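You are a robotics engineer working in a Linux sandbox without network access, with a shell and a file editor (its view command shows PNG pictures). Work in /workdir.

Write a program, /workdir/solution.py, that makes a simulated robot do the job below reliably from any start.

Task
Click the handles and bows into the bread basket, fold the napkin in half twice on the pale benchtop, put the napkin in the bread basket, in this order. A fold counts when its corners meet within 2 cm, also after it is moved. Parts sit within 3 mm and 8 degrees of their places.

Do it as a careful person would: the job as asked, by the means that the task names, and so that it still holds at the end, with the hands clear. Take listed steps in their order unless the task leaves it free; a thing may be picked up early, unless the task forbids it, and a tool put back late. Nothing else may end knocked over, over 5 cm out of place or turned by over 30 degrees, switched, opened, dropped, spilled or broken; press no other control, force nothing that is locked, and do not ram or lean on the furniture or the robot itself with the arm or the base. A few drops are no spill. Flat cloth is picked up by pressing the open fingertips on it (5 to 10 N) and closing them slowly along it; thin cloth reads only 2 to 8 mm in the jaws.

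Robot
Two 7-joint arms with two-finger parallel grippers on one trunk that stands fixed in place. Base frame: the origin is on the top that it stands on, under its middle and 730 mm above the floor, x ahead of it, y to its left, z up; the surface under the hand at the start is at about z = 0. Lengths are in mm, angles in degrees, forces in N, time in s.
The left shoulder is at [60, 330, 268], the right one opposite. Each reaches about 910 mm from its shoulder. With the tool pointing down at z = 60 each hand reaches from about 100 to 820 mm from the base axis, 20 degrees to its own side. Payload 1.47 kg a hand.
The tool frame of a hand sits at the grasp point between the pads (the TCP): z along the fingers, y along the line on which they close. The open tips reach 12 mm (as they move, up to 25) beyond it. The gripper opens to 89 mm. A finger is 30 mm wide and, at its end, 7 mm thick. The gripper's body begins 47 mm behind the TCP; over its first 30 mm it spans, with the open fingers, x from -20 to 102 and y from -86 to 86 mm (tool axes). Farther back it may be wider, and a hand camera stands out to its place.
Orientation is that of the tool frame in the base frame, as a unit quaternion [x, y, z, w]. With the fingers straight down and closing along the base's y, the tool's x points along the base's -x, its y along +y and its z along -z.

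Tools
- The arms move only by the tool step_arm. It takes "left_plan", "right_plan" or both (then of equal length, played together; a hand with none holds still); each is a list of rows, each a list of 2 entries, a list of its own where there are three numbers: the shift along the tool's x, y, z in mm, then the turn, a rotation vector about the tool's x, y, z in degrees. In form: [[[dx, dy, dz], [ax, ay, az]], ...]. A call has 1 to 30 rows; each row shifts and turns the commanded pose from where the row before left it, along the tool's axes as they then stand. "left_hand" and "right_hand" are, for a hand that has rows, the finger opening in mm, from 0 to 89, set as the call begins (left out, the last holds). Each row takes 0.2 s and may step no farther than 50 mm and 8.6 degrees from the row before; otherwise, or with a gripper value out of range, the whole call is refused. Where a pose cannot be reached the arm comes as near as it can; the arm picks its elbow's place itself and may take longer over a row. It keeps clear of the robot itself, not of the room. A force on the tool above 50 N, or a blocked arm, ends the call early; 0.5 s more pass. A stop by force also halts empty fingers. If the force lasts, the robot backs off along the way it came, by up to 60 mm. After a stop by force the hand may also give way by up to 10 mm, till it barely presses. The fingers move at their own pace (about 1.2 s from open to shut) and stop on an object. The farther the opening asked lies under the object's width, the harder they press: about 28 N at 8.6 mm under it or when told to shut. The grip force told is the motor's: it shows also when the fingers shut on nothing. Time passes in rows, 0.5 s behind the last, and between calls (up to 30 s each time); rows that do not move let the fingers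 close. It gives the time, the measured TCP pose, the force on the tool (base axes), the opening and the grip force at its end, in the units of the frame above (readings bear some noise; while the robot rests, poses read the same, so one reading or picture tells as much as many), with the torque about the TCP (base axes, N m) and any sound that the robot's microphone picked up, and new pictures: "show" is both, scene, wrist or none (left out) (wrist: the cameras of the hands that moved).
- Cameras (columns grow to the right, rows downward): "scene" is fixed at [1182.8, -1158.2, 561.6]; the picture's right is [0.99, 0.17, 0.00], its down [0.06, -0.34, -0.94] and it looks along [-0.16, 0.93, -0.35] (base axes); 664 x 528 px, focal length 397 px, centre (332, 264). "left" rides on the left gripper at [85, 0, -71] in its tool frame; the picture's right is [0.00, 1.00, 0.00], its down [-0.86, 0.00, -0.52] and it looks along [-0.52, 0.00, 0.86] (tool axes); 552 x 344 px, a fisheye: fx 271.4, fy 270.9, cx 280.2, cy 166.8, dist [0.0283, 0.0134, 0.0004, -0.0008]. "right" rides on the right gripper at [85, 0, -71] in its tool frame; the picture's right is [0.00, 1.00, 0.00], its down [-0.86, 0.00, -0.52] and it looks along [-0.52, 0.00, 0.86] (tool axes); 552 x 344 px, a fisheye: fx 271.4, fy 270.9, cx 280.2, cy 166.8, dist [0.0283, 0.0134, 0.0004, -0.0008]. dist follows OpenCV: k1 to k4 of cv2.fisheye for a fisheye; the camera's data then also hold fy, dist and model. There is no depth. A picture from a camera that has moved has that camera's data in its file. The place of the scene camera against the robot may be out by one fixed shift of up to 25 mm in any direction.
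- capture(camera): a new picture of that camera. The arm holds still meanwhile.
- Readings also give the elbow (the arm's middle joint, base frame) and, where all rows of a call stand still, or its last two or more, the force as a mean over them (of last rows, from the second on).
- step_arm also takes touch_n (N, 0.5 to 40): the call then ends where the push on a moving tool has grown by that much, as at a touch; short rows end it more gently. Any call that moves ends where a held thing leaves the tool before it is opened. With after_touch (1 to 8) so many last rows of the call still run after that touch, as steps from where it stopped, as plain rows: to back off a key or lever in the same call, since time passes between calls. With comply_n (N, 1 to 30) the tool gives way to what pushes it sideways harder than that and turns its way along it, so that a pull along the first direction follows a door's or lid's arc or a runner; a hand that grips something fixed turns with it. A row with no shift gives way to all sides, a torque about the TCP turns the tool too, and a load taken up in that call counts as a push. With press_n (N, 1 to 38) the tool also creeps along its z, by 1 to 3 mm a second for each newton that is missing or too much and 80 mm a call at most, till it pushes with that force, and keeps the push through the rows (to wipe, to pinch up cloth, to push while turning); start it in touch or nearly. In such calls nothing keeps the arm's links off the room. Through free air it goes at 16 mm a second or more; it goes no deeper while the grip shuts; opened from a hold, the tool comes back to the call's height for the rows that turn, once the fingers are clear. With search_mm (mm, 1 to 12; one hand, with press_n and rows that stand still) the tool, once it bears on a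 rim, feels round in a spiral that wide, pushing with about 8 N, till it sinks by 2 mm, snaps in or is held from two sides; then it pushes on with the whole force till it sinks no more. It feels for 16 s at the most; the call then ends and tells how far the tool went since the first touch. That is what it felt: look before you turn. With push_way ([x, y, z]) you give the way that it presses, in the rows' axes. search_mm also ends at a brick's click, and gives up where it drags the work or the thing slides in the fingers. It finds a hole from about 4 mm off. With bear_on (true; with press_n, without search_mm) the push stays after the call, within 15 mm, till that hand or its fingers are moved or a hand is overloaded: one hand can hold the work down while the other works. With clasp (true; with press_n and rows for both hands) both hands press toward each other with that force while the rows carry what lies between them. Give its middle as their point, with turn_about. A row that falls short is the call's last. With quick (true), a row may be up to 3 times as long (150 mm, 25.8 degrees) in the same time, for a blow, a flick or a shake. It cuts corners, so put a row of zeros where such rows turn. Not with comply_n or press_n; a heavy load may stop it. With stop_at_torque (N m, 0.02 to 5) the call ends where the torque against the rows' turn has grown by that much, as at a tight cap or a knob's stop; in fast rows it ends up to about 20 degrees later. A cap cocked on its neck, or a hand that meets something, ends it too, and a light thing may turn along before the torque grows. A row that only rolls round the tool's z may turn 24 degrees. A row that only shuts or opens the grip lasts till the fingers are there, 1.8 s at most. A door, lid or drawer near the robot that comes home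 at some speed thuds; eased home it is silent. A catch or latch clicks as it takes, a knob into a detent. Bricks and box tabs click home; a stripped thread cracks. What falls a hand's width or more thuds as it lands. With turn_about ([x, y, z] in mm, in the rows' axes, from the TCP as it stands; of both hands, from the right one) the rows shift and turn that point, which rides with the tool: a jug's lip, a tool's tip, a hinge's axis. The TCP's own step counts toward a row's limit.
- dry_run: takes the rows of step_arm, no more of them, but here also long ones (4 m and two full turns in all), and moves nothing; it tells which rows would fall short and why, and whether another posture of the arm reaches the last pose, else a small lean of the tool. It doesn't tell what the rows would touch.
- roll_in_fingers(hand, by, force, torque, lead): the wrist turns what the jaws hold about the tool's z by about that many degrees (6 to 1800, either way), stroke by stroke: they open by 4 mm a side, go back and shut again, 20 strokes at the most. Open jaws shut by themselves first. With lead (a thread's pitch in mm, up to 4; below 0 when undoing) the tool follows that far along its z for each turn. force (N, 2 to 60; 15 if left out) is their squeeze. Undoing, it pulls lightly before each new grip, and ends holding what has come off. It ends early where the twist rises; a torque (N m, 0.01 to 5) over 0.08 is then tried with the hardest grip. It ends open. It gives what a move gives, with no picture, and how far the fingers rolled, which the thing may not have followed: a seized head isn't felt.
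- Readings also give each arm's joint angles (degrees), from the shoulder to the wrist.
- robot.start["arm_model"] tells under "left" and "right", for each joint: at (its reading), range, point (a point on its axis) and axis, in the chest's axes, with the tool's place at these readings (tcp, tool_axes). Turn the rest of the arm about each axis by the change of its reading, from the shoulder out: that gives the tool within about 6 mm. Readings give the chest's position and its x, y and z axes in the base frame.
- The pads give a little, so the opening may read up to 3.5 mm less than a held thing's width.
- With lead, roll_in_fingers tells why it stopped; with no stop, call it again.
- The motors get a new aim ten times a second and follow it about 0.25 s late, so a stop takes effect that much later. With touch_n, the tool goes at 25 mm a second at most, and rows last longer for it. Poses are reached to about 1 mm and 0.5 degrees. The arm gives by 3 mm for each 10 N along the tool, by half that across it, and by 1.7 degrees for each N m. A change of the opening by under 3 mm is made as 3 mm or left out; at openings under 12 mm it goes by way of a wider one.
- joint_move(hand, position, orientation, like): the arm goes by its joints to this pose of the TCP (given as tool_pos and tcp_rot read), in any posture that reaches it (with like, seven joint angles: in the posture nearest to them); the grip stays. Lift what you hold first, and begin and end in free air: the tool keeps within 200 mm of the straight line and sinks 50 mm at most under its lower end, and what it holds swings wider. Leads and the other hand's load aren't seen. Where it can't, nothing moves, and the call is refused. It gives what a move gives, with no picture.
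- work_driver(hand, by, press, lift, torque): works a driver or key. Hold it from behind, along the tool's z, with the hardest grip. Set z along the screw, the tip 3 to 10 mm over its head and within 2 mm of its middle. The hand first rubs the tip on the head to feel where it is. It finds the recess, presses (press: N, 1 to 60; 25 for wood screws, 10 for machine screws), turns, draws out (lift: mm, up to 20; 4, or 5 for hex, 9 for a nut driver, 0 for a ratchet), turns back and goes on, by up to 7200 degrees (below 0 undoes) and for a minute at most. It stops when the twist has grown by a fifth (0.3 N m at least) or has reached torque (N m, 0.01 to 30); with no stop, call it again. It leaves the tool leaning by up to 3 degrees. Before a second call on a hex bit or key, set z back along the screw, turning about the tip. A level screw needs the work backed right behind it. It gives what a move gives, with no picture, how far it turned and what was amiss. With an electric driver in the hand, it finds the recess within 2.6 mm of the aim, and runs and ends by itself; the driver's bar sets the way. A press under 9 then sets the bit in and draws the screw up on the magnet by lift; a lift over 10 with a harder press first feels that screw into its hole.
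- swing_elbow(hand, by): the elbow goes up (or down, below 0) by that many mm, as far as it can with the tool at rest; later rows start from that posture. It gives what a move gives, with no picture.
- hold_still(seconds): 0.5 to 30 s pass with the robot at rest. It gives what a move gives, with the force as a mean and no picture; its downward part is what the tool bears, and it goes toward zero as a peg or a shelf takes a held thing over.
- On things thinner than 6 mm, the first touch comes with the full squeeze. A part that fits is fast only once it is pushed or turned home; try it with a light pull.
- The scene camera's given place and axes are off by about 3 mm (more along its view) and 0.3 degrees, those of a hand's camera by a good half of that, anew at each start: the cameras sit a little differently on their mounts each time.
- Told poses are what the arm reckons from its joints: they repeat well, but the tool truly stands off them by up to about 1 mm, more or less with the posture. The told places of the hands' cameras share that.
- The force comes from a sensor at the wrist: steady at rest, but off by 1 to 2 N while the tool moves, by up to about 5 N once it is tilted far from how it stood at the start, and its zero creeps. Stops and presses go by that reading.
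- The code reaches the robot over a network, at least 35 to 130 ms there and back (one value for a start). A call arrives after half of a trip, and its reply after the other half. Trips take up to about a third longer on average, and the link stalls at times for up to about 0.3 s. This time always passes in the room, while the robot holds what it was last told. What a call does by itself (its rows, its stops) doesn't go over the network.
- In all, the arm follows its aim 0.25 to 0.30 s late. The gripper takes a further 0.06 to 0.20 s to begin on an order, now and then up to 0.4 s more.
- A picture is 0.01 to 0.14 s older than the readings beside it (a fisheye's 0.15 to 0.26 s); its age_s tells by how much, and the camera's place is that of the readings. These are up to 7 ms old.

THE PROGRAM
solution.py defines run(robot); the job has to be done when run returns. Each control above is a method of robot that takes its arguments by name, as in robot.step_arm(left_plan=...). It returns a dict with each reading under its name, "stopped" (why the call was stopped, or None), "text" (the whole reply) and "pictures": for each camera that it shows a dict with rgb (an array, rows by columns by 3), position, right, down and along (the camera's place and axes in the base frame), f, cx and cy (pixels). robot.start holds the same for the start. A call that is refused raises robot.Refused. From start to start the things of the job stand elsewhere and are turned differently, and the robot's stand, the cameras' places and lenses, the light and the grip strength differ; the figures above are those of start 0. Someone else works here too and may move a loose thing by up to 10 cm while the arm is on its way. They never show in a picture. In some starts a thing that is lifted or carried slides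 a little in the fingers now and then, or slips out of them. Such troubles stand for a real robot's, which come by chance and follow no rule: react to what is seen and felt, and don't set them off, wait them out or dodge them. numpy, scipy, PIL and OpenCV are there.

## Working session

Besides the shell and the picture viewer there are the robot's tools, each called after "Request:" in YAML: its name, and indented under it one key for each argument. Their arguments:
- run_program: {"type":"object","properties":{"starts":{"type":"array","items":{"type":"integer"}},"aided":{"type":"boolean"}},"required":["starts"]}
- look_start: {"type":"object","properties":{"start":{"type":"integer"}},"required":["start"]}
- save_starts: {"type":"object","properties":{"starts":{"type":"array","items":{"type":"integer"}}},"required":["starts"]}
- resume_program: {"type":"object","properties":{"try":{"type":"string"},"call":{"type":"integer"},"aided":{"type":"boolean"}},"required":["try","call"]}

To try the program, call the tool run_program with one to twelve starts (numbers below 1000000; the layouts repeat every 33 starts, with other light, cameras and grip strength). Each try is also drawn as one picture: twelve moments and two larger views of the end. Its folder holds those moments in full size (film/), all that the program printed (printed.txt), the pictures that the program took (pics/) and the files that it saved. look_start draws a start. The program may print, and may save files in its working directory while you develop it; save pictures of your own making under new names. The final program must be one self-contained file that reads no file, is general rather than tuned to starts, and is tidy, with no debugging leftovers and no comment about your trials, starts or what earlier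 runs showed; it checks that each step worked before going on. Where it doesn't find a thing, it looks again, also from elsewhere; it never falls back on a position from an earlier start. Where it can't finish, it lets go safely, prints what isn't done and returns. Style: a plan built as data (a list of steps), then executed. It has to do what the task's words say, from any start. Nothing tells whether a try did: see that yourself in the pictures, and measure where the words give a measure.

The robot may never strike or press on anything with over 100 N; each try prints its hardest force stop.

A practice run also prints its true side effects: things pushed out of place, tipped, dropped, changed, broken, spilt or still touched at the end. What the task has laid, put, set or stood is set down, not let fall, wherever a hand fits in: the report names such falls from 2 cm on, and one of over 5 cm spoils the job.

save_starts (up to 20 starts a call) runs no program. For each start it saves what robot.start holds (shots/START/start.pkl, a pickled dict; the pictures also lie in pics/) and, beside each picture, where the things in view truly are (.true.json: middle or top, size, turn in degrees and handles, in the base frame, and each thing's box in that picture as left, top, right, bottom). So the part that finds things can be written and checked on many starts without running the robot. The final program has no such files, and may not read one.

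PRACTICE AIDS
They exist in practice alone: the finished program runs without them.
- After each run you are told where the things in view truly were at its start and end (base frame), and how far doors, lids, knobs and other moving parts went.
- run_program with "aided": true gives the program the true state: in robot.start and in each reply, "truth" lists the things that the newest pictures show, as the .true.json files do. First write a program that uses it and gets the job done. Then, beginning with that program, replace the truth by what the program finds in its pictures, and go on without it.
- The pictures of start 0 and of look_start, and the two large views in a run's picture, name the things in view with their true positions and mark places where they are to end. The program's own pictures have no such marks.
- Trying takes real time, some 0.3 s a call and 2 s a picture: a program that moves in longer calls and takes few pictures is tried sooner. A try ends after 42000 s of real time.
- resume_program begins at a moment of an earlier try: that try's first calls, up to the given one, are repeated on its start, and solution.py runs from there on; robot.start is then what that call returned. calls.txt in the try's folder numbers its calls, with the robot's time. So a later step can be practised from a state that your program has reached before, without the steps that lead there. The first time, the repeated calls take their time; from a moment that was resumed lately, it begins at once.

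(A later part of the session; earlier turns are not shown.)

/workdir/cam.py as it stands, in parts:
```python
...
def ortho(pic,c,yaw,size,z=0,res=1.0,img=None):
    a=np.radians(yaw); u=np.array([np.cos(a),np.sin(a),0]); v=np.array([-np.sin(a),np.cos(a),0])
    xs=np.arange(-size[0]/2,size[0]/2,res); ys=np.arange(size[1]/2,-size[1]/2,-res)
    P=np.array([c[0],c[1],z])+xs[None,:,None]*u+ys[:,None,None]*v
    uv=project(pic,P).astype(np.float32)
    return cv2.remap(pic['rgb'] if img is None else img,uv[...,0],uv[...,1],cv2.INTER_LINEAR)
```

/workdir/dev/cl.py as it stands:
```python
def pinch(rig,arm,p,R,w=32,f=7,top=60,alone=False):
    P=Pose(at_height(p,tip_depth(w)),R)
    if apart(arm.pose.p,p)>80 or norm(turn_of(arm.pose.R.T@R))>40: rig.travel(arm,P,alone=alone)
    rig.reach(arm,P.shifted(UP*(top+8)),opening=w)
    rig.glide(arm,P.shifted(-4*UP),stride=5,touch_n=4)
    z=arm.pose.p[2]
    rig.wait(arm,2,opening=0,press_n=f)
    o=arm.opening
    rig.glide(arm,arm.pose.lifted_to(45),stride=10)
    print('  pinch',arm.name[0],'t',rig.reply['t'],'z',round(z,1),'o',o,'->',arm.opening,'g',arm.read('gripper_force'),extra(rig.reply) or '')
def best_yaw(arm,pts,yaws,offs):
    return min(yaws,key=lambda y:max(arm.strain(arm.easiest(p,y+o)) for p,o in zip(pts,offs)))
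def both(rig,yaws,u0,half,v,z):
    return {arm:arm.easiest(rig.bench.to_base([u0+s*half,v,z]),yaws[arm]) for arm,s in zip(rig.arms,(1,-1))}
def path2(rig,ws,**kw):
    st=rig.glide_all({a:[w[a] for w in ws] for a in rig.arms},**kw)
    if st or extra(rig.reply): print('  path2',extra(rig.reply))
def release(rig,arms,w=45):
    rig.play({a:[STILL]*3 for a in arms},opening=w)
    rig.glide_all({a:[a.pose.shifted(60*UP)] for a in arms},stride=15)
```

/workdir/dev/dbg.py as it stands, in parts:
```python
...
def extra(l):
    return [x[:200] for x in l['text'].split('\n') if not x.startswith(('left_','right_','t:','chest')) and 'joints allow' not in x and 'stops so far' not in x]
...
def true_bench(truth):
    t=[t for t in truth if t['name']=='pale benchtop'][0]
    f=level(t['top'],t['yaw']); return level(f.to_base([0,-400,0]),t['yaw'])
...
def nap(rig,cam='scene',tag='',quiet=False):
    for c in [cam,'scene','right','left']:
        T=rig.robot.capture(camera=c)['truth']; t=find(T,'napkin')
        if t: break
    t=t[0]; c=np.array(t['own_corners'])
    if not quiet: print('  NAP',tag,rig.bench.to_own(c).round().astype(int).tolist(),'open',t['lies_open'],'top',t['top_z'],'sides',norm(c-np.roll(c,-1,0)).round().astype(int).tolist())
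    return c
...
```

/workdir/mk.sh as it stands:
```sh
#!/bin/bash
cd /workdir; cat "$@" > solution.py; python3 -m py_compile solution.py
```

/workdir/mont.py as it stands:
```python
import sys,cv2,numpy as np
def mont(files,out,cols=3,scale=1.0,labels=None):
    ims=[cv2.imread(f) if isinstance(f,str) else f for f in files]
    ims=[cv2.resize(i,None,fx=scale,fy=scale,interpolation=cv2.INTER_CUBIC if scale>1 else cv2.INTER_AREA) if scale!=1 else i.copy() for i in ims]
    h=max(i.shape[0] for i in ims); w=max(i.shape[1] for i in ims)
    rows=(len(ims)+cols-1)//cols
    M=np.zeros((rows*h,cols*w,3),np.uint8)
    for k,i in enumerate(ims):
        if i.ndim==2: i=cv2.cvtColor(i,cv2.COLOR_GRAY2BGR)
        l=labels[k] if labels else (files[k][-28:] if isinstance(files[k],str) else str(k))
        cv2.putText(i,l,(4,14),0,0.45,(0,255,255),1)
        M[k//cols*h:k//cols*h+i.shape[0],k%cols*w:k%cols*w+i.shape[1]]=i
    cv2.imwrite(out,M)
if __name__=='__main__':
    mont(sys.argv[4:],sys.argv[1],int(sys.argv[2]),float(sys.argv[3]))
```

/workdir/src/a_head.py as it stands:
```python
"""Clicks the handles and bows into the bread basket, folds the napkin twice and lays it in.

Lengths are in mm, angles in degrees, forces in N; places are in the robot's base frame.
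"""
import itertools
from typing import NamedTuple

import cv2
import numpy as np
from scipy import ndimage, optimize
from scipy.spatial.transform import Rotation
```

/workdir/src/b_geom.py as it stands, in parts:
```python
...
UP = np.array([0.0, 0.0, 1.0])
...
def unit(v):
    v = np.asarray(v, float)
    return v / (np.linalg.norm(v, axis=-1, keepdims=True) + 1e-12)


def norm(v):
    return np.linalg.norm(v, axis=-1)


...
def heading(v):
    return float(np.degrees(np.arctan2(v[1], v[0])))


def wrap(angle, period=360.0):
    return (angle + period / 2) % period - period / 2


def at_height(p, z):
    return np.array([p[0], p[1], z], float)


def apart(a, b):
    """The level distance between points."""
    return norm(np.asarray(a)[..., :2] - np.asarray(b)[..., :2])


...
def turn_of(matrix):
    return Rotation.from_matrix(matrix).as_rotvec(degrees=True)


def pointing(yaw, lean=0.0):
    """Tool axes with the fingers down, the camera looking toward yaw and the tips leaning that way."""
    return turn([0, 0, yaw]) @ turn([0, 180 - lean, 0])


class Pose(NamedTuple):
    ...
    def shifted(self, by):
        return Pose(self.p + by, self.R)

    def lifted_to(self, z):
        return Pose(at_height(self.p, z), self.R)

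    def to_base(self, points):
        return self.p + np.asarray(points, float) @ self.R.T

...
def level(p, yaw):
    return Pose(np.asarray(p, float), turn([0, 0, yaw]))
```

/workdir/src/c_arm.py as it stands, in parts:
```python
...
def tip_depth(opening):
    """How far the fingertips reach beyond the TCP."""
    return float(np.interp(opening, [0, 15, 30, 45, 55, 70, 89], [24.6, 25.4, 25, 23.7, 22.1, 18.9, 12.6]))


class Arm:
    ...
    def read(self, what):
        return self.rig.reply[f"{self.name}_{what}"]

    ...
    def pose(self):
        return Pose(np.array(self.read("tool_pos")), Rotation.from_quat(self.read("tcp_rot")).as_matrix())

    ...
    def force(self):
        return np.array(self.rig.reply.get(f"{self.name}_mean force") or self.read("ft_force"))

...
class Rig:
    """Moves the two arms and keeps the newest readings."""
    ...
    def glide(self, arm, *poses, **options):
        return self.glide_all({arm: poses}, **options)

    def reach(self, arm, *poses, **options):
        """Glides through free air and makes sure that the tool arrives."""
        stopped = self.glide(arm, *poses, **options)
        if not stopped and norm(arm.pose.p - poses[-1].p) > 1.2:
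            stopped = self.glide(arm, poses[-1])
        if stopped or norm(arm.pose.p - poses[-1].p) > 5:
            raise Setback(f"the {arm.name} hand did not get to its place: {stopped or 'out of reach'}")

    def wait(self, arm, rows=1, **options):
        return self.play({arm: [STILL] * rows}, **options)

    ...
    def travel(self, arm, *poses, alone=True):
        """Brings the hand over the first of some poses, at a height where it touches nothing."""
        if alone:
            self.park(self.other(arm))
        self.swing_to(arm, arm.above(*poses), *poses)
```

Request:
run_program:
  starts: [2,3,26,17,20,14]
  aided: true

```text
start 2: the program ran to its end; ended at 65 s after 27 calls; force stops 0; side effects: none; picture: runs/017_start2/film.png
truly, at the start (base frame, mm): rope handle middle [731.0, -373.0, 44.0], turned 126.0 degrees; rope handle middle [701.0, -332.0, 44.0], turned 126.0 degrees; twine bow middle [543.0, -222.0, 19.0], turned 71.0 degrees; twine bow middle [664.0, -223.0, 25.0], turned 126.0 degrees; twine bow middle [607.0, -160.0, 11.0], turned -169.0 degrees; napkin middle [341.0, -247.0, 12.0], its own corners [[486.0, -210.0, 1.0], [415.0, -236.0, 1.0], [180.0, -270.0, 1.0], [381.0, -323.0, 1.0]], 30% lying open; pale benchtop top [276.0, -247.0, 0.0], turned 135.0 degrees; bread basket top [187.0, 103.0, 5.0], turned 135.0 degrees; bread basket middle [187.0, 103.0, 23.0], turned 135.0 degrees; handle board middle [666.0, -284.0, 11.0], turned 126.0 degrees
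truly, at the end (base frame, mm): rope handle middle [731.0, -373.0, 44.0], turned 126.0 degrees; rope handle middle [702.0, -332.0, 44.0], turned 126.0 degrees; twine bow middle [546.0, -238.0, 22.0], turned 87.0 degrees; twine bow middle [665.0, -223.0, 25.0], turned 126.0 degrees; twine bow middle [607.0, -160.0, 11.0], turned -169.0 degrees; napkin middle [482.0, -253.0, 9.0], its own corners [[599.0, -178.0, 12.0], [484.0, -146.0, 1.0], [423.0, -384.0, 1.0], [509.0, -428.0, 1.0]], 43% lying open; pale benchtop top [276.0, -247.0, 0.0], turned 135.0 degrees; bread basket top [187.0, 103.0, 5.0], turned 135.0 degrees; wound flower pot middle [283.0, -658.0, 38.0], turned 135.0 degrees; lantern foot middle [389.0, -764.0, 83.0], turned 135.0 degrees; bread basket middle [187.0, 103.0, 23.0], turned 135.0 degrees; handle board middle [666.0, -284.0, 11.0], turned 126.0 degrees
  NAP  [[-122, 225, 1], [-91, 294, 1], [52, 484, 1], [-128, 379, 1]] open 0.3 top 45.0 sides [76, 237, 208, 154]
hands {'right': (3, 45), 'left': (0, 45)}
  pinch r t 26.8 z 26.5 o 2.2 -> 2.2 g 3.7 
  NAP pulled [[-165, 185, 17], [-109, 297, 1], [-66, 540, 2], [-313, 393, 61]] open 0.6 top 86.0 sides [126, 247, 293, 258]
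  pinch l t 43.3 z 26.4 o 1.5 -> 1.5 g 28.1 
  path2 ['left hand out of reach, approached as far as the arm can: row 6 (row 6: the arm is stretched; short by 10.0 mm and 0.0 degrees)']
  path2 ['right hand out of reach, approached as far as the arm can: row 6 (row 6: joint 6, 7 at its end (1 is at the shoulder); short by 11.0 mm and 0.0 degrees)']
  NAP hung [[-90, 142, 183], [-71, 194, 1], [-211, 404, 1], [-272, 301, 195]] open 0.32 top 220.0 sides [190, 253, 228, 242]
  NAP laid [[-167, 114, 124], [-76, 182, 1], [-201, 393, 1], [-272, 372, 97]] open 0.39 top 132.0 sides [167, 246, 121, 280]
  NAP end [[-180, 123, 12], [-76, 182, 1], [-201, 393, 1], [-293, 363, 1]] open 0.43 top 37.0 sides [120, 246, 97, 266]

start 3: the program crashed; ended at 30 s after 10 calls; force stops 0; side effects: bb cloth is still touched; picture: runs/017_start3/film.png
truly, at the start (base frame, mm): rope handle middle [746.0, -386.0, 44.0], turned 132.0 degrees; rope handle middle [713.0, -349.0, 44.0], turned 132.0 degrees; twine bow middle [592.0, -182.0, 14.0], turned -145.0 degrees; twine bow middle [643.0, -358.0, 19.0], turned 178.0 degrees; twine bow middle [545.0, -271.0, 10.0], turned 148.0 degrees; napkin middle [309.0, -266.0, 14.0], its own corners [[435.0, -184.0, 1.0], [382.0, -238.0, 1.0], [155.0, -331.0, 12.0], [348.0, -304.0, 1.0]], 28% lying open; pale benchtop top [276.0, -247.0, 0.0], turned 135.0 degrees; bread basket top [187.0, 103.0, 5.0], turned 135.0 degrees; wound flower pot middle [283.0, -657.0, 38.0], turned 135.0 degrees; handle board middle [673.0, -304.0, 11.0], turned 132.0 degrees; lantern foot middle [389.0, -764.0, 83.0], turned 135.0 degrees; bread basket middle [187.0, 103.0, 23.0], turned 135.0 degrees
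truly, at the end (base frame, mm): rope handle middle [746.0, -386.0, 44.0], turned 132.0 degrees; rope handle middle [713.0, -349.0, 44.0], turned 132.0 degrees; twine bow middle [592.0, -182.0, 14.0], turned -145.0 degrees; twine bow middle [643.0, -358.0, 19.0], turned 178.0 degrees; twine bow middle [545.0, -271.0, 10.0], turned 148.0 degrees; napkin middle [407.0, -352.0, 20.0], its own corners [[589.0, -383.0, 4.0], [403.0, -287.0, 1.0], [200.0, -388.0, 1.0], [469.0, -442.0, 55.0]], 58% lying open; pale benchtop top [276.0, -247.0, 0.0], turned 135.0 degrees; bread basket top [187.0, 103.0, 5.0], turned 135.0 degrees; handle board middle [673.0, -304.0, 11.0], turned 132.0 degrees; wound flower pot middle [283.0, -657.0, 38.0], turned 135.0 degrees
  NAP  [[-68, 243, 1], [-69, 319, 1], [26, 545, 12], [-91, 389, 1]] open 0.28 top 48.0 sides [76, 246, 195, 148]
hands {'right': (3, 45), 'left': (0, 45)}
  pinch r t 26.6 z 28.1 o 2.9 -> 2.9 g 7.9 
  NAP pulled [[-317, 275, 4], [-118, 338, 1], [-46, 553, 1], [-274, 401, 55]] open 0.58 top 87.0 sides [209, 227, 280, 143]
Traceback (most recent call last):
  File "solution.py", line 387, in run
    pinch(rig,second,c2[0]+30*b[0],pointing(heading(b[0])+d[second]))
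    ~~~~~^^^^^^^^^^^^^^^^^^^^^^^^^^^^^^^^^^^^^^^^^^^^^^^^^^^^^^^^^^^^
  File "solution.py", line 346, in pinch
    if apart(arm.pose.p,p)>80 or norm(turn_of(arm.pose.R.T@R))>40: rig.travel(arm,P,alone=alone)
                                                                   ~~~~~~~~~~^^^^^^^^^^^^^^^^^^^
  File "solution.py", line 311, in travel
    self.swing_to(arm, arm.above(*poses), *poses)
    ~~~~~~~~~~~~~^^^^^^^^^^^^^^^^^^^^^^^^^^^^^^^^
  File "solution.py", line 292, in swing_to
    raise Setback(f"the {arm.name} hand can't reach {pose.p.round()}")
<run_path>.Setback: the left hand can't reach [ 559. -388.  150.]

start 26: the program ran to its end; ended at 63 s after 27 calls; force stops 0; side effects: none; picture: runs/017_start26/film.png
truly, at the start (base frame, mm): rope handle middle [748.0, -373.0, 44.0], turned 137.0 degrees; rope handle middle [711.0, -339.0, 44.0], turned 137.0 degrees; twine bow middle [551.0, -219.0, 16.0], turned 137.0 degrees; twine bow middle [694.0, -302.0, 19.0], turned 51.0 degrees; twine bow middle [622.0, -150.0, 14.0], turned -175.0 degrees; napkin middle [284.0, -130.0, 11.0], its own corners [[433.0, -96.0, 1.0], [372.0, -124.0, 1.0], [117.0, -152.0, 1.0], [305.0, -188.0, 1.0]], 27% lying open; pale benchtop top [276.0, -247.0, 0.0], turned 135.0 degrees; bread basket top [187.0, 103.0, 5.0], turned 135.0 degrees; bread basket middle [187.0, 103.0, 23.0], turned 135.0 degrees; wound flower pot middle [283.0, -657.0, 38.0], turned 135.0 degrees; handle board middle [667.0, -299.0, 11.0], turned 137.0 degrees
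truly, at the end (base frame, mm): rope handle middle [748.0, -373.0, 44.0], turned 137.0 degrees; rope handle middle [711.0, -339.0, 44.0], turned 137.0 degrees; twine bow middle [551.0, -219.0, 16.0], turned 137.0 degrees; twine bow middle [694.0, -302.0, 19.0], turned 51.0 degrees; twine bow middle [622.0, -150.0, 14.0], turned -175.0 degrees; napkin middle [459.0, -66.0, 9.0], its own corners [[452.0, 34.0, 17.0], [452.0, 75.0, 3.0], [452.0, -203.0, 2.0], [545.0, -207.0, 30.0]], 28% lying open; pale benchtop top [276.0, -247.0, 0.0], turned 135.0 degrees; bread basket top [187.0, 103.0, 5.0], turned 135.0 degrees; wound flower pot middle [283.0, -657.0, 38.0], turned 135.0 degrees; lantern foot middle [389.0, -764.0, 83.0], turned 135.0 degrees; bread basket middle [187.0, 103.0, 23.0], turned 135.0 degrees; handle board middle [667.0, -299.0, 11.0], turned 137.0 degrees
  NAP  [[-4, 182, 1], [19, 245, 1], [180, 445, 1], [21, 338, 1]] open 0.27 top 42.0 sides [67, 257, 191, 158]
hands {'right': (3, 90), 'left': (0, 45)}
  pinch r t 22.6 z 28.0 o 1.6 -> 1.6 g 27.8 
  NAP pulled [[-33, 145, 3], [-3, 243, 1], [86, 492, 1], [-165, 378, 51]] open 0.59 top 77.0 sides [102, 264, 280, 272]
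  pinch l t 44.5 z 26.4 o 2.0 -> 2.0 g 10.2 
  path2 ['right hand out of reach, approached as far as the arm can: row 24 (row 24: joint 6, 7 at its end (1 is at the shoulder); short by 13.0 mm and 0.0 degrees)']
  path2 ['right hand out of reach, approached as far as the arm can: row 1 (row 1: joint 6, 7 at its end (1 is at the shoulder); short by 13.0 mm and 1.0 degrees)']
  NAP hung [[82, 148, 283], [118, 58, 45], [-92, 242, 1], [-146, 199, 251]] open 0.14 top 296.0 sides [257, 282, 259, 235]
  NAP laid [[85, 137, 282], [115, 50, 42], [-92, 239, 1], [-145, 196, 251]] open 0.15 top 296.0 sides [257, 283, 259, 239]
  NAP end [[74, 77, 17], [103, 48, 3], [-93, 244, 2], [-162, 182, 30]] open 0.28 top 40.0 sides [43, 278, 97, 259]

start 17: the program crashed; ended at 31 s after 12 calls; force stops 0; side effects: bb cloth is still touched; picture: runs/017_start17/film.png
truly, at the start (base frame, mm): rope handle middle [399.0, -200.0, 44.0], turned 99.0 degrees; rope handle middle [392.0, -151.0, 44.0], turned 99.0 degrees; twine bow middle [305.0, 10.0, 19.0], turned 176.0 degrees; twine bow middle [409.0, -37.0, 25.0], turned 99.0 degrees; twine bow middle [418.0, 35.0, 19.0], turned 180.0 degrees; napkin middle [253.0, 190.0, 14.0], its own corners [[396.0, 155.0, 1.0], [322.0, 159.0, 1.0], [102.0, 259.0, 1.0], [259.0, 126.0, 1.0]], 31% lying open; pale benchtop top [120.0, 230.0, 0.0], turned 90.0 degrees; bread basket top [305.0, 540.0, 5.0], turned 90.0 degrees; bread basket middle [305.0, 540.0, 23.0], turned 90.0 degrees; handle board middle [382.0, -92.0, 11.0], turned 99.0 degrees
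truly, at the end (base frame, mm): rope handle middle [399.0, -200.0, 44.0], turned 99.0 degrees; rope handle middle [392.0, -151.0, 44.0], turned 99.0 degrees; twine bow middle [302.0, 1.0, 14.0], turned 179.0 degrees; twine bow middle [409.0, -37.0, 25.0], turned 99.0 degrees; twine bow middle [418.0, 35.0, 19.0], turned 180.0 degrees; napkin middle [262.0, 76.0, 23.0], its own corners [[346.0, 38.0, 1.0], [313.0, 107.0, 1.0], [83.0, 160.0, 1.0], [242.0, -55.0, 92.0]], 49% lying open; pale benchtop top [120.0, 230.0, 0.0], turned 90.0 degrees; bread basket top [305.0, 540.0, 5.0], turned 90.0 degrees; handle board middle [382.0, -92.0, 11.0], turned 99.0 degrees; dyed twine ball middle [-105.0, 795.0, 31.0], turned -50.0 degrees; bread basket middle [305.0, 540.0, 23.0], turned 90.0 degrees; wound flower pot middle [-165.0, -65.0, 38.0], turned 90.0 degrees
  NAP  [[-75, 124, 1], [-71, 198, 1], [29, 418, 1], [-104, 261, 1]] open 0.31 top 44.0 sides [74, 242, 206, 140]
hands {'right': (3, 180), 'left': (0, 225)}
  pinch r t 27.1 z 28.0 o 2.4 -> 2.4 g 9.8 
  NAP pulled [[-192, 174, 1], [-123, 207, 1], [-70, 437, 1], [-285, 278, 92]] open 0.49 top 92.0 sides [76, 236, 282, 167]
Traceback (most recent call last):
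  File "solution.py", line 387, in run
    pinch(rig,second,c2[0]+30*b[0],pointing(heading(b[0])+d[second]))
    ~~~~~^^^^^^^^^^^^^^^^^^^^^^^^^^^^^^^^^^^^^^^^^^^^^^^^^^^^^^^^^^^^
  File "solution.py", line 346, in pinch
    if apart(arm.pose.p,p)>80 or norm(turn_of(arm.pose.R.T@R))>40: rig.travel(arm,P,alone=alone)
                                                                   ~~~~~~~~~~^^^^^^^^^^^^^^^^^^^
  File "solution.py", line 311, in travel
    self.swing_to(arm, arm.above(*poses), *poses)
    ~~~~~~~~~~~~~^^^^^^^^^^^^^^^^^^^^^^^^^^^^^^^^
  File "solution.py", line 295, in swing_to
    self.call("joint_move", hand=arm.name, position=pose.p.tolist(),
    ~~~~~~~~~^^^^^^^^^^^^^^^^^^^^^^^^^^^^^^^^^^^^^^^^^^^^^^^^^^^^^^^
  File "solution.py", line 221, in call
    raise Setback(f"{control} was refused: {refusal}") from None
<run_path>.Setback: joint_move was refused: it found no way there; nothing moved

start 20: the program ran to its end; ended at 71 s after 28 calls; force stops 0; side effects: none; picture: runs/017_start20/film.png
truly, at the start (base frame, mm): rope handle middle [370.0, -499.0, 44.0], turned 86.0 degrees; rope handle middle [374.0, -449.0, 44.0], turned 86.0 degrees; twine bow middle [415.0, -258.0, 16.0], turned -160.0 degrees; twine bow middle [417.0, -341.0, 25.0], turned 86.0 degrees; twine bow middle [346.0, -246.0, 10.0], turned -64.0 degrees; napkin middle [241.0, -78.0, 14.0], its own corners [[370.0, -173.0, 1.0], [303.0, -131.0, 1.0], [110.0, 34.0, 1.0], [184.0, -138.0, 1.0]], 29% lying open; pale benchtop top [120.0, -70.0, 0.0], turned 90.0 degrees; bread basket top [305.0, 240.0, 5.0], turned 90.0 degrees; bread basket middle [305.0, 240.0, 23.0], turned 90.0 degrees; handle board middle [378.0, -389.0, 11.0], turned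 86.0 degrees
truly, at the end (base frame, mm): rope handle middle [370.0, -499.0, 44.0], turned 86.0 degrees; rope handle middle [374.0, -449.0, 44.0], turned 86.0 degrees; twine bow middle [415.0, -258.0, 16.0], turned -160.0 degrees; twine bow middle [417.0, -341.0, 25.0], turned 86.0 degrees; twine bow middle [346.0, -246.0, 10.0], turned -64.0 degrees; napkin middle [239.0, -87.0, 9.0], its own corners [[379.0, -184.0, 6.0], [310.0, -136.0, 1.0], [109.0, 33.0, 1.0], [162.0, -147.0, 1.0]], 34% lying open; pale benchtop top [120.0, -70.0, 0.0], turned 90.0 degrees; bread basket top [305.0, 240.0, 5.0], turned 90.0 degrees; bread basket middle [305.0, 240.0, 23.0], turned 90.0 degrees
  NAP  [[-103, 150, 1], [-61, 217, 1], [104, 410, 1], [-68, 336, 1]] open 0.29 top 50.0 sides [79, 254, 187, 189]
hands {'right': (3, 180), 'left': (0, 90)}
  pinch r t 24.5 z 26.6 o 0.9 -> 0.0 g 22.9 
  NAP pulled [[-103, 154, 1], [-61, 217, 1], [106, 416, 1], [-74, 352, 1]] open 0.31 top 43.0 sides [76, 260, 191, 200]
  pinch l t 41.3 z 27.3 o 0.0 -> 0.0 g 22.2 
  NAP hung [[-114, 141, 6], [-66, 210, 1], [103, 411, 1], [-77, 358, 1]] open 0.34 top 43.0 sides [84, 263, 188, 220]
  NAP laid [[-114, 141, 6], [-66, 210, 1], [103, 411, 1], [-77, 358, 1]] open 0.34 top 43.0 sides [84, 263, 188, 220]
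  NAP end [[-114, 141, 6], [-66, 210, 1], [103, 411, 1], [-77, 358, 1]] open 0.34 top 43.0 sides [84, 263, 188, 220]

start 14: the program crashed; ended at 7 s after 3 calls; force stops 0; side effects: none; picture: runs/017_start14/film.png
truly, at the start (base frame, mm): rope handle middle [344.0, -665.0, 44.0], turned 103.0 degrees; rope handle middle [332.0, -616.0, 44.0], turned 103.0 degrees; twine bow middle [238.0, -565.0, 14.0], turned -91.0 degrees; twine bow middle [249.0, -427.0, 10.0], turned -38.0 degrees; twine bow middle [326.0, -433.0, 19.0], turned 169.0 degrees; napkin middle [72.0, -180.0, 13.0], its own corners [[213.0, -233.0, 9.0], [148.0, -230.0, 1.0], [-28.0, -67.0, 1.0], [51.0, -247.0, 1.0]], 30% lying open; pale benchtop top [70.0, -220.0, 0.0], turned 90.0 degrees; bread basket top [255.0, 90.0, 5.0], turned 90.0 degrees; bread basket middle [255.0, 90.0, 23.0], turned 90.0 degrees; lantern foot middle [-215.0, -665.0, 83.0], turned 90.0 degrees; handle board middle [319.0, -558.0, 11.0], turned 103.0 degrees
truly, at the end (base frame, mm): rope handle middle [344.0, -665.0, 44.0], turned 103.0 degrees; rope handle middle [332.0, -616.0, 44.0], turned 103.0 degrees; twine bow middle [238.0, -565.0, 14.0], turned -91.0 degrees; twine bow middle [249.0, -427.0, 10.0], turned -38.0 degrees; twine bow middle [326.0, -433.0, 19.0], turned 169.0 degrees; napkin middle [72.0, -180.0, 13.0], its own corners [[213.0, -233.0, 9.0], [148.0, -230.0, 1.0], [-28.0, -67.0, 1.0], [51.0, -247.0, 1.0]], 30% lying open; pale benchtop top [70.0, -220.0, 0.0], turned 90.0 degrees; bread basket top [255.0, 90.0, 5.0], turned 90.0 degrees; handle board middle [319.0, -558.0, 11.0], turned 103.0 degrees
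  NAP  [[-13, 257, 9], [-10, 322, 1], [153, 498, 1], [-27, 419, 1]] open 0.3 top 42.0 sides [66, 240, 197, 163]
hands {'right': (3, 90), 'left': (0, 225)}
Traceback (most recent call last):
  File "solution.py", line 382, in run
    pinch(rig,first,c[3]+30*b[3],pointing(heading(b[3])+d[first]),alone=True)
    ~~~~~^^^^^^^^^^^^^^^^^^^^^^^^^^^^^^^^^^^^^^^^^^^^^^^^^^^^^^^^^^^^^^^^^^^^
  File "solution.py", line 346, in pinch
    if apart(arm.pose.p,p)>80 or norm(turn_of(arm.pose.R.T@R))>40: rig.travel(arm,P,alone=alone)
                                                                   ~~~~~~~~~~^^^^^^^^^^^^^^^^^^^
  File "solution.py", line 311, in travel
    self.swing_to(arm, arm.above(*poses), *poses)
    ~~~~~~~~~~~~~^^^^^^^^^^^^^^^^^^^^^^^^^^^^^^^^
  File "solution.py", line 292, in swing_to
    raise Setback(f"the {arm.name} hand can't reach {pose.p.round()}")
<run_path>.Setback: the right hand can't reach [  46. -217.  150.]
```

```bash
cd /workdir && ls runs/017_start20/pics runs/017_start20/film | tr '\n' ' '; cut -c1-230 runs/017_start20/calls.txt | sed -n 4,14p; python3 - <<'E'
import cv2,glob
from mont import mont
a=sorted(glob.glob('runs/017_start20/pics/*_right.png')+glob.glob('runs/017_start20/pics/*_left.png'))[-1]
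mont([a,'runs/017_start20/film/04_26s.png' if glob.glob('runs/017_start20/film/04_26s.png') else sorted(glob.glob('runs/017_start20/film/*'))[4]],'v/a.png',2,1.3)
E
```

```text
runs/017_start20/film: 00_0s.png 01_7s.png 02_13s.png 03_23s.png 04_28s.png 05_33s.png 06_38s.png 07_50s.png 08_56s.png 09_56s.png 10_67s.png 11_71s.png  runs/017_start20/pics: 000_left.json 000_left.png 000_right.json 000_right.png 000_scene.json 000_scene.png 004_scene.json 004_scene.png 014_scene.json 014_scene.png 026_scene.json 026_scene.png 029_scene.json 029_scene.png 038_left.json 038_left.png 4 11.5 s joint_move
5 13.0 s step_arm
6 16.8 s step_arm
7 22.6 s step_arm
8 24.5 s step_arm
9 27.8 s step_arm
10 27.9 s capture
11 31.4 s joint_move
12 32.9 s step_arm
13 34.1 s step_arm
14 38.0 s step_arm
```

View /workdir/v/a.png

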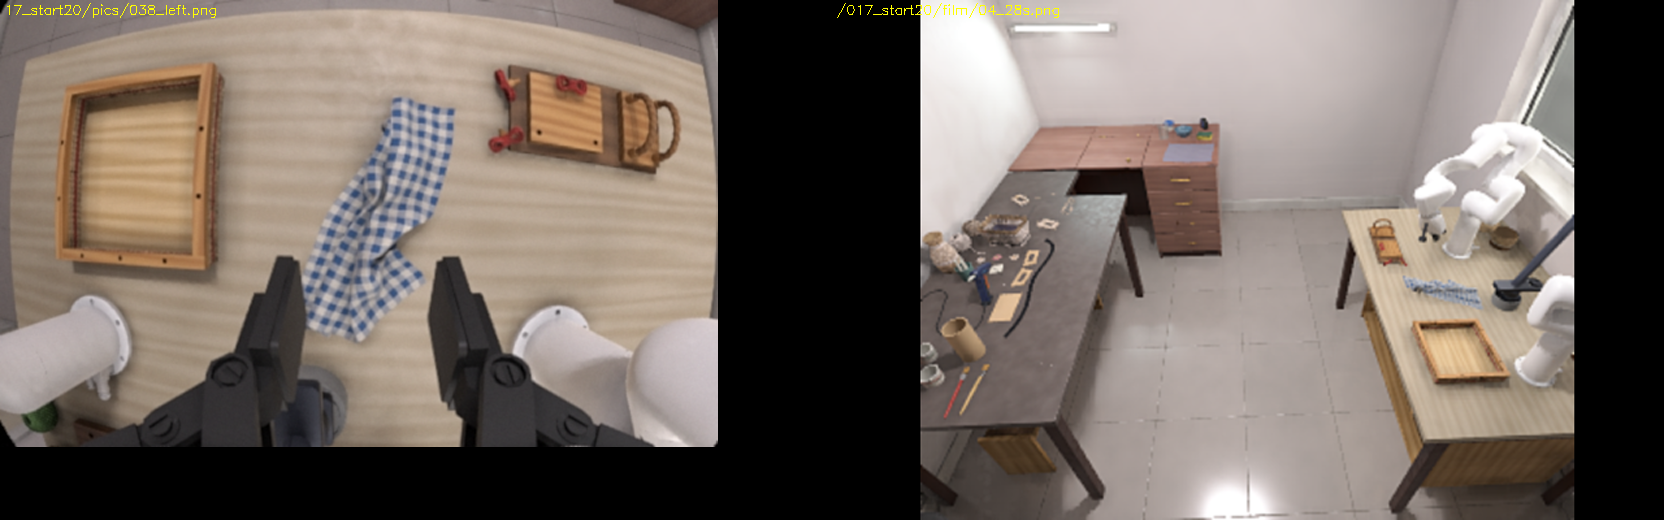

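```bash
cd /workdir && tail -8 runs/014_start2/calls.txt && python3 - <<'E'
import pickle
d=pickle.load(open('shots/0/start.pkl','rb'))
open('dev/dbg.py','a').write(f'''MODEL={d['arm_model']!r}
def resumed(robot,bench=None):
    robot.start.setdefault('arm_model',MODEL)
    if 'left_tool_pos' not in robot.start:
        r=robot.hold_still(seconds=0.5); r.pop('pictures',None); robot.start.update(r)
    rig=Rig(robot)
    T=sum([robot.capture(camera=c)['truth'] for c in ('scene','left','right')],[]) if bench is None else None
    rig.bench=true_bench(T) if bench is None else level(level(bench[:2]+[0],bench[2]).to_base([0,-400,0]),bench[2])
    return rig
''')
E
cat > dev/c2.py <<'E'
def trial(rig,arm,p,yaw,w,f,pre,steps=None,lift=25):
    P=Pose(at_height(p,tip_depth(w)),pointing(yaw))
    if apart(arm.pose.p,p)>200 or norm(turn_of(arm.pose.R.T@P.R))>100: rig.travel(arm,P)
    rig.reach(arm,P.shifted(UP*16),opening=w)
    rig.glide(arm,P.shifted(-4*UP),stride=5,touch_n=4)
    z=arm.pose.p[2]; F0=arm.force[2]
    if pre: rig.wait(arm,3,press_n=f)
    z1=arm.pose.p[2]; F1=arm.force[2]; t=rig.reply['t']
    for o in steps or [0]: rig.wait(arm,2,opening=o,press_n=f)
    o=arm.opening; F2=arm.force[2]; z2=arm.pose.p[2]; dt=rig.reply['t']-t
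    rig.glide(arm,arm.pose.lifted_to(25+lift),stride=10)
    print(f'w{w} f{f} pre{pre}: z {z:.1f} {z1:.1f} {z2:.1f} F {F0:.1f} {F1:.1f} {F2:.1f} dt {dt:.1f} o {o} -> {arm.opening} g',arm.read('gripper_force'),extra(rig.reply) or '')
    rig.robot.capture(camera=arm.name)
    rig.glide(arm,arm.pose.lifted_to(28),stride=10); rig.wait(arm,2,opening=w); rig.glide(arm,arm.pose.lifted_to(60))
def run(robot):
    rig=resumed(robot,[276,-247,135]); L,R=rig.arms
    c=nap(rig,'right')
    e1=unit(at_height(c[1]-c[2],0)); e2=unit(at_height(c[3]-c[2],0)); b=unit(e1+e2); arm=R
    def yw(y): return y if abs(wrap(y-heading(c[2]-arm.base)-180))<=95 else y+180
    for a1,a2,y,w,f,pre in [(60,60,b,32,7,0),(60,60,b,32,7,1),(60,60,b,20,7,1),(22,22,b,32,7,1),(22,22,b,22,7,1),(15,15,b,22,7,1),(30,15,e2,32,7,1),(30,8,e2,32,7,1),(20,30,e1,32,7,1),(14,30,e1,22,7,1)]:
        k=nap(rig,'right',quiet=True)[2]
        print(a1,a2,'corner',(k-c[2]).round(),end=' ')
        trial(rig,arm,k+a1*e1+a2*e2,yw(heading(y)),w,f,pre)
    nap(rig,'right')
E
./mk.sh src/a_head.py src/b_geom.py src/c_arm.py dev/dbg.py dev/cl.py dev/c2.py
```

```text
18 43.7 s capture
19 45.2 s step_arm
20 46.9 s step_arm
21 47.0 s capture
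22 50.6 s joint_move
23 53.9 s joint_move
24 54.0 s capture
25 54.2 s capture
```

Request:
resume_program:
  try: "runs/014_start2"
  call: 23
  aided: true

```text
start 2: the program ran to its end; ended at 203 s after 104 calls; force stops 0; side effects: none; picture: runs/018_start2/film.png
truly, at the start (base frame, mm): rope handle middle [731.0, -373.0, 44.0], turned 126.0 degrees; rope handle middle [701.0, -332.0, 44.0], turned 126.0 degrees; twine bow middle [543.0, -222.0, 19.0], turned 71.0 degrees; twine bow middle [664.0, -223.0, 25.0], turned 126.0 degrees; twine bow middle [607.0, -160.0, 11.0], turned -169.0 degrees; napkin middle [341.0, -247.0, 12.0], its own corners [[486.0, -210.0, 1.0], [415.0, -236.0, 1.0], [180.0, -270.0, 1.0], [381.0, -323.0, 1.0]], 30% lying open; pale benchtop top [276.0, -247.0, 0.0], turned 135.0 degrees; bread basket top [187.0, 103.0, 5.0], turned 135.0 degrees; bread basket middle [187.0, 103.0, 23.0], turned 135.0 degrees; handle board middle [666.0, -284.0, 11.0], turned 126.0 degrees
truly, at the end (base frame, mm): rope handle middle [731.0, -373.0, 44.0], turned 126.0 degrees; rope handle middle [701.0, -332.0, 44.0], turned 126.0 degrees; twine bow middle [543.0, -222.0, 19.0], turned 71.0 degrees; twine bow middle [664.0, -223.0, 25.0], turned 126.0 degrees; twine bow middle [607.0, -160.0, 11.0], turned -169.0 degrees; napkin middle [428.0, -88.0, 3.0], its own corners [[327.0, -68.0, 7.0], [431.0, 115.0, 3.0], [638.0, -103.0, 1.0], [431.0, -289.0, 7.0]], 82% lying open; pale benchtop top [276.0, -247.0, 0.0], turned 135.0 degrees; bread basket top [187.0, 103.0, 5.0], turned 135.0 degrees; handle board middle [666.0, -284.0, 11.0], turned 126.0 degrees
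  NAP  [[113, 288, 22], [182, 71, 8], [-122, 66, 2], [-98, 375, 7]] open 0.87 top 25.0 sides [228, 303, 310, 229]
60 60 corner [0. 0. 0.] w32 f7 pre0: z 26.6 26.6 26.4 F 1.0 1.0 7.0 dt 5.8 o 1.9 -> 1.9 g 4.3 
60 60 corner [4. 4. 0.] w32 f7 pre1: z 26.6 26.3 26.2 F 0.9 6.3 7.0 dt 5.8 o 1.9 -> 1.9 g 5.9 
60 60 corner [ 5.  0. 10.] w20 f7 pre1: z 26.9 26.7 26.2 F 0.4 6.5 7.5 dt 5.8 o 1.9 -> 1.9 g 4.2 
22 22 corner [ 7. -5.  3.] w32 f7 pre1: z 26.7 26.6 26.5 F 1.1 5.1 7.4 dt 2.0 o 1.9 -> 1.9 g 27.8 
22 22 corner [ 9. -4.  6.] w22 f7 pre1: z 27.1 27.3 26.8 F 0.7 5.8 7.1 dt 2.1 o 1.9 -> 1.9 g 28.3 
15 15 corner [10. -1.  9.] w22 f7 pre1: z 27.2 26.7 26.2 F 0.4 5.3 6.7 dt 1.6 o 1.9 -> 1.9 g 27.9 
30 15 corner [10. -2. 14.] w32 f7 pre1: z 27.0 26.7 26.7 F 0.7 5.5 7.1 dt 5.9 o 3.0 -> 1.9 g 28.0 
30 8 corner [ 2. 28.  5.] w32 f7 pre1: z 26.7 26.5 26.4 F 0.5 5.8 6.8 dt 5.9 o 1.5 -> 1.5 g 9.1 
20 30 corner [22.  1.  6.] w32 f7 pre1: z 27.1 26.5 26.6 F 0.3 5.7 6.8 dt 5.8 o 2.2 -> 2.2 g 6.9 
14 30 corner [ 27. -14.   2.] w22 f7 pre1: z 27.4 26.9 26.7 F 0.6 5.6 6.9 dt 5.8 o 1.9 -> 1.5 g 9.4 
  NAP  [[91, 237, 7], [146, 34, 3], [-154, 42, 1], [-139, 320, 7]] open 0.82 top 24.0 sides [211, 301, 278, 244]
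```

```bash
cd /workdir && python3 - <<'E'
import cv2,glob
from mont import mont
a=sorted(glob.glob('runs/018_start2/pics/*_right.png'))
print(len(a))
a=a[-21:]
ims=[cv2.imread(f)[60:344,110:450] for f in a]
mont(ims[1::2]+[ims[-1]],'v/a.png',4,1.1,[str(i) for i in range(11)])
E
```

```text
22
```

View /workdir/v/a.png

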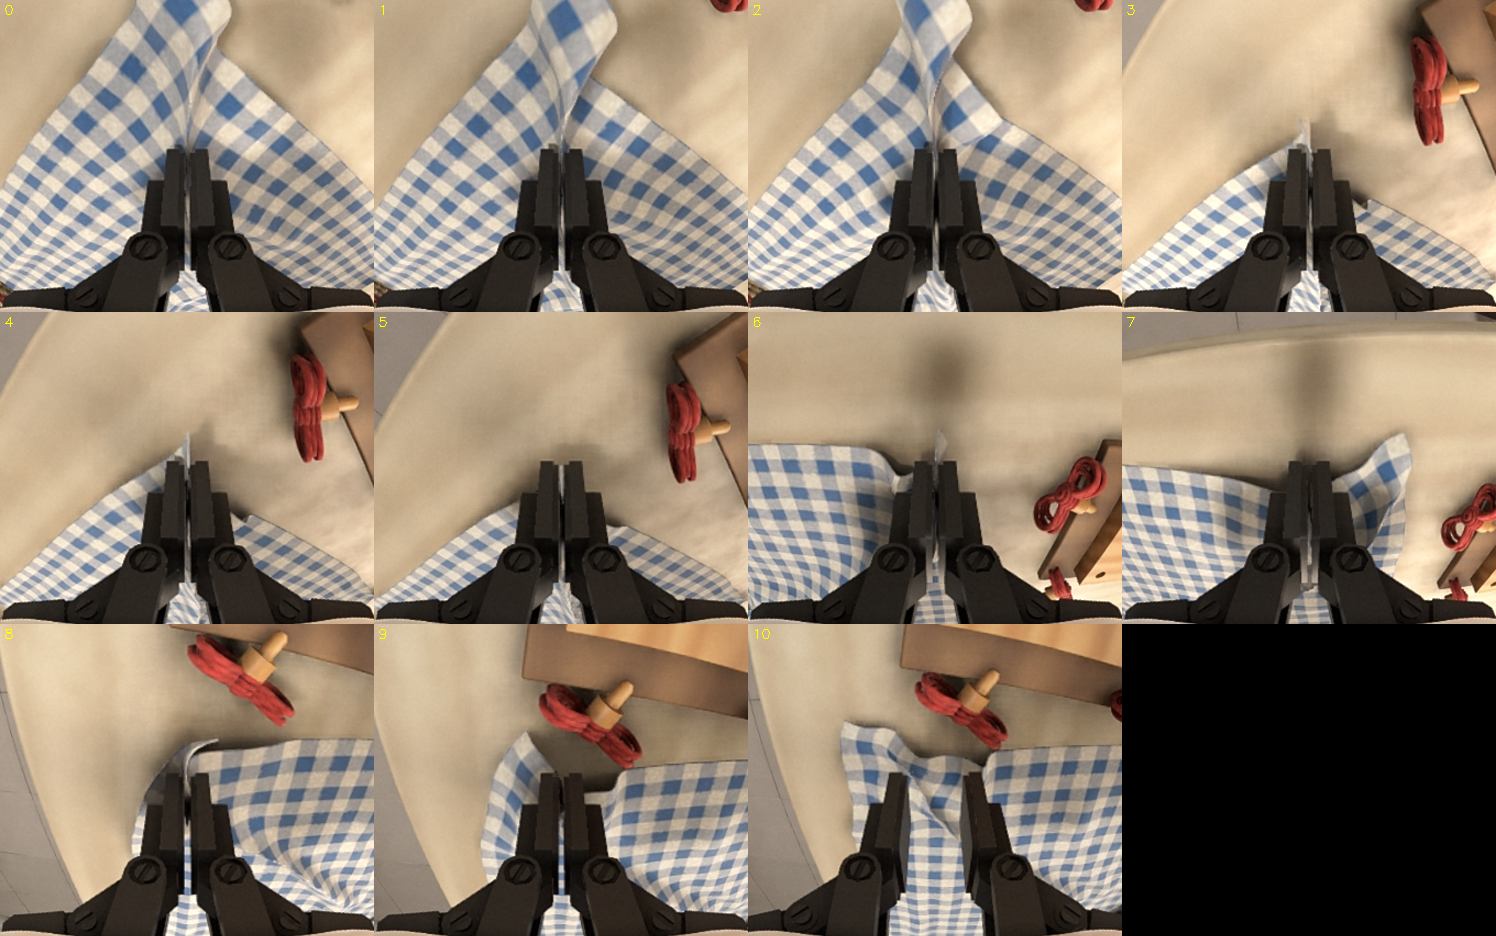

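```bash
cd /workdir
cat > pio.py <<'E'
import json,cv2,numpy as np,glob,os
def loadpic(png):
    j=json.load(open(png[:-4]+'.json')); d={k:(np.array(v) if isinstance(v,list) else v) for k,v in j.items()}
    d['rgb']=cv2.imread(png)[...,::-1].copy(); return d
E
cat runs/014_start2/pics/031_right.json; python3 - <<'E'
from pio import *; from cam import *; from mont import mont
p=loadpic('runs/014_start2/pics/031_right.png')
c=np.array([[275, -88, 22], [380, 114, 8], [598, -97, 2], [363, -299, 7]])
m=c.mean(0); im=ortho(p,m+[20,0,0],135,(400,400),2,0.5)[...,::-1].copy()
a=np.radians(135);u=np.array([np.cos(a),np.sin(a)]);v=np.array([-u[1],u[0]]); m=m+[20,0,0]
for i,q in enumerate(c):
    cv2.circle(im,(int(((q-m)[:2]@u+200)/.5),int((200-(q-m)[:2]@v)/.5)),3,(0,0,255),1)
f=im.astype(float)+4; x=np.log(f[...,0]/f[...,2])
mont([im,np.clip((x+.5)*160,0,255).astype(np.uint8)],'v/a.png',2,1)
E
```

```text
{"position": [452.3, -84.8, 399.0], "right": [-0.8671, -0.4981, -0.0031], "down": [-0.4981, 0.8671, 0.003], "along": [0.0011, 0.0042, -1.0], "f": 271.4, "cx": 280.2, "cy": 166.8, "fy": 270.9, "dist": [0.0283, 0.0134, 0.0004, -0.0008], "model": "fisheye", "age_s": 0.245}
```

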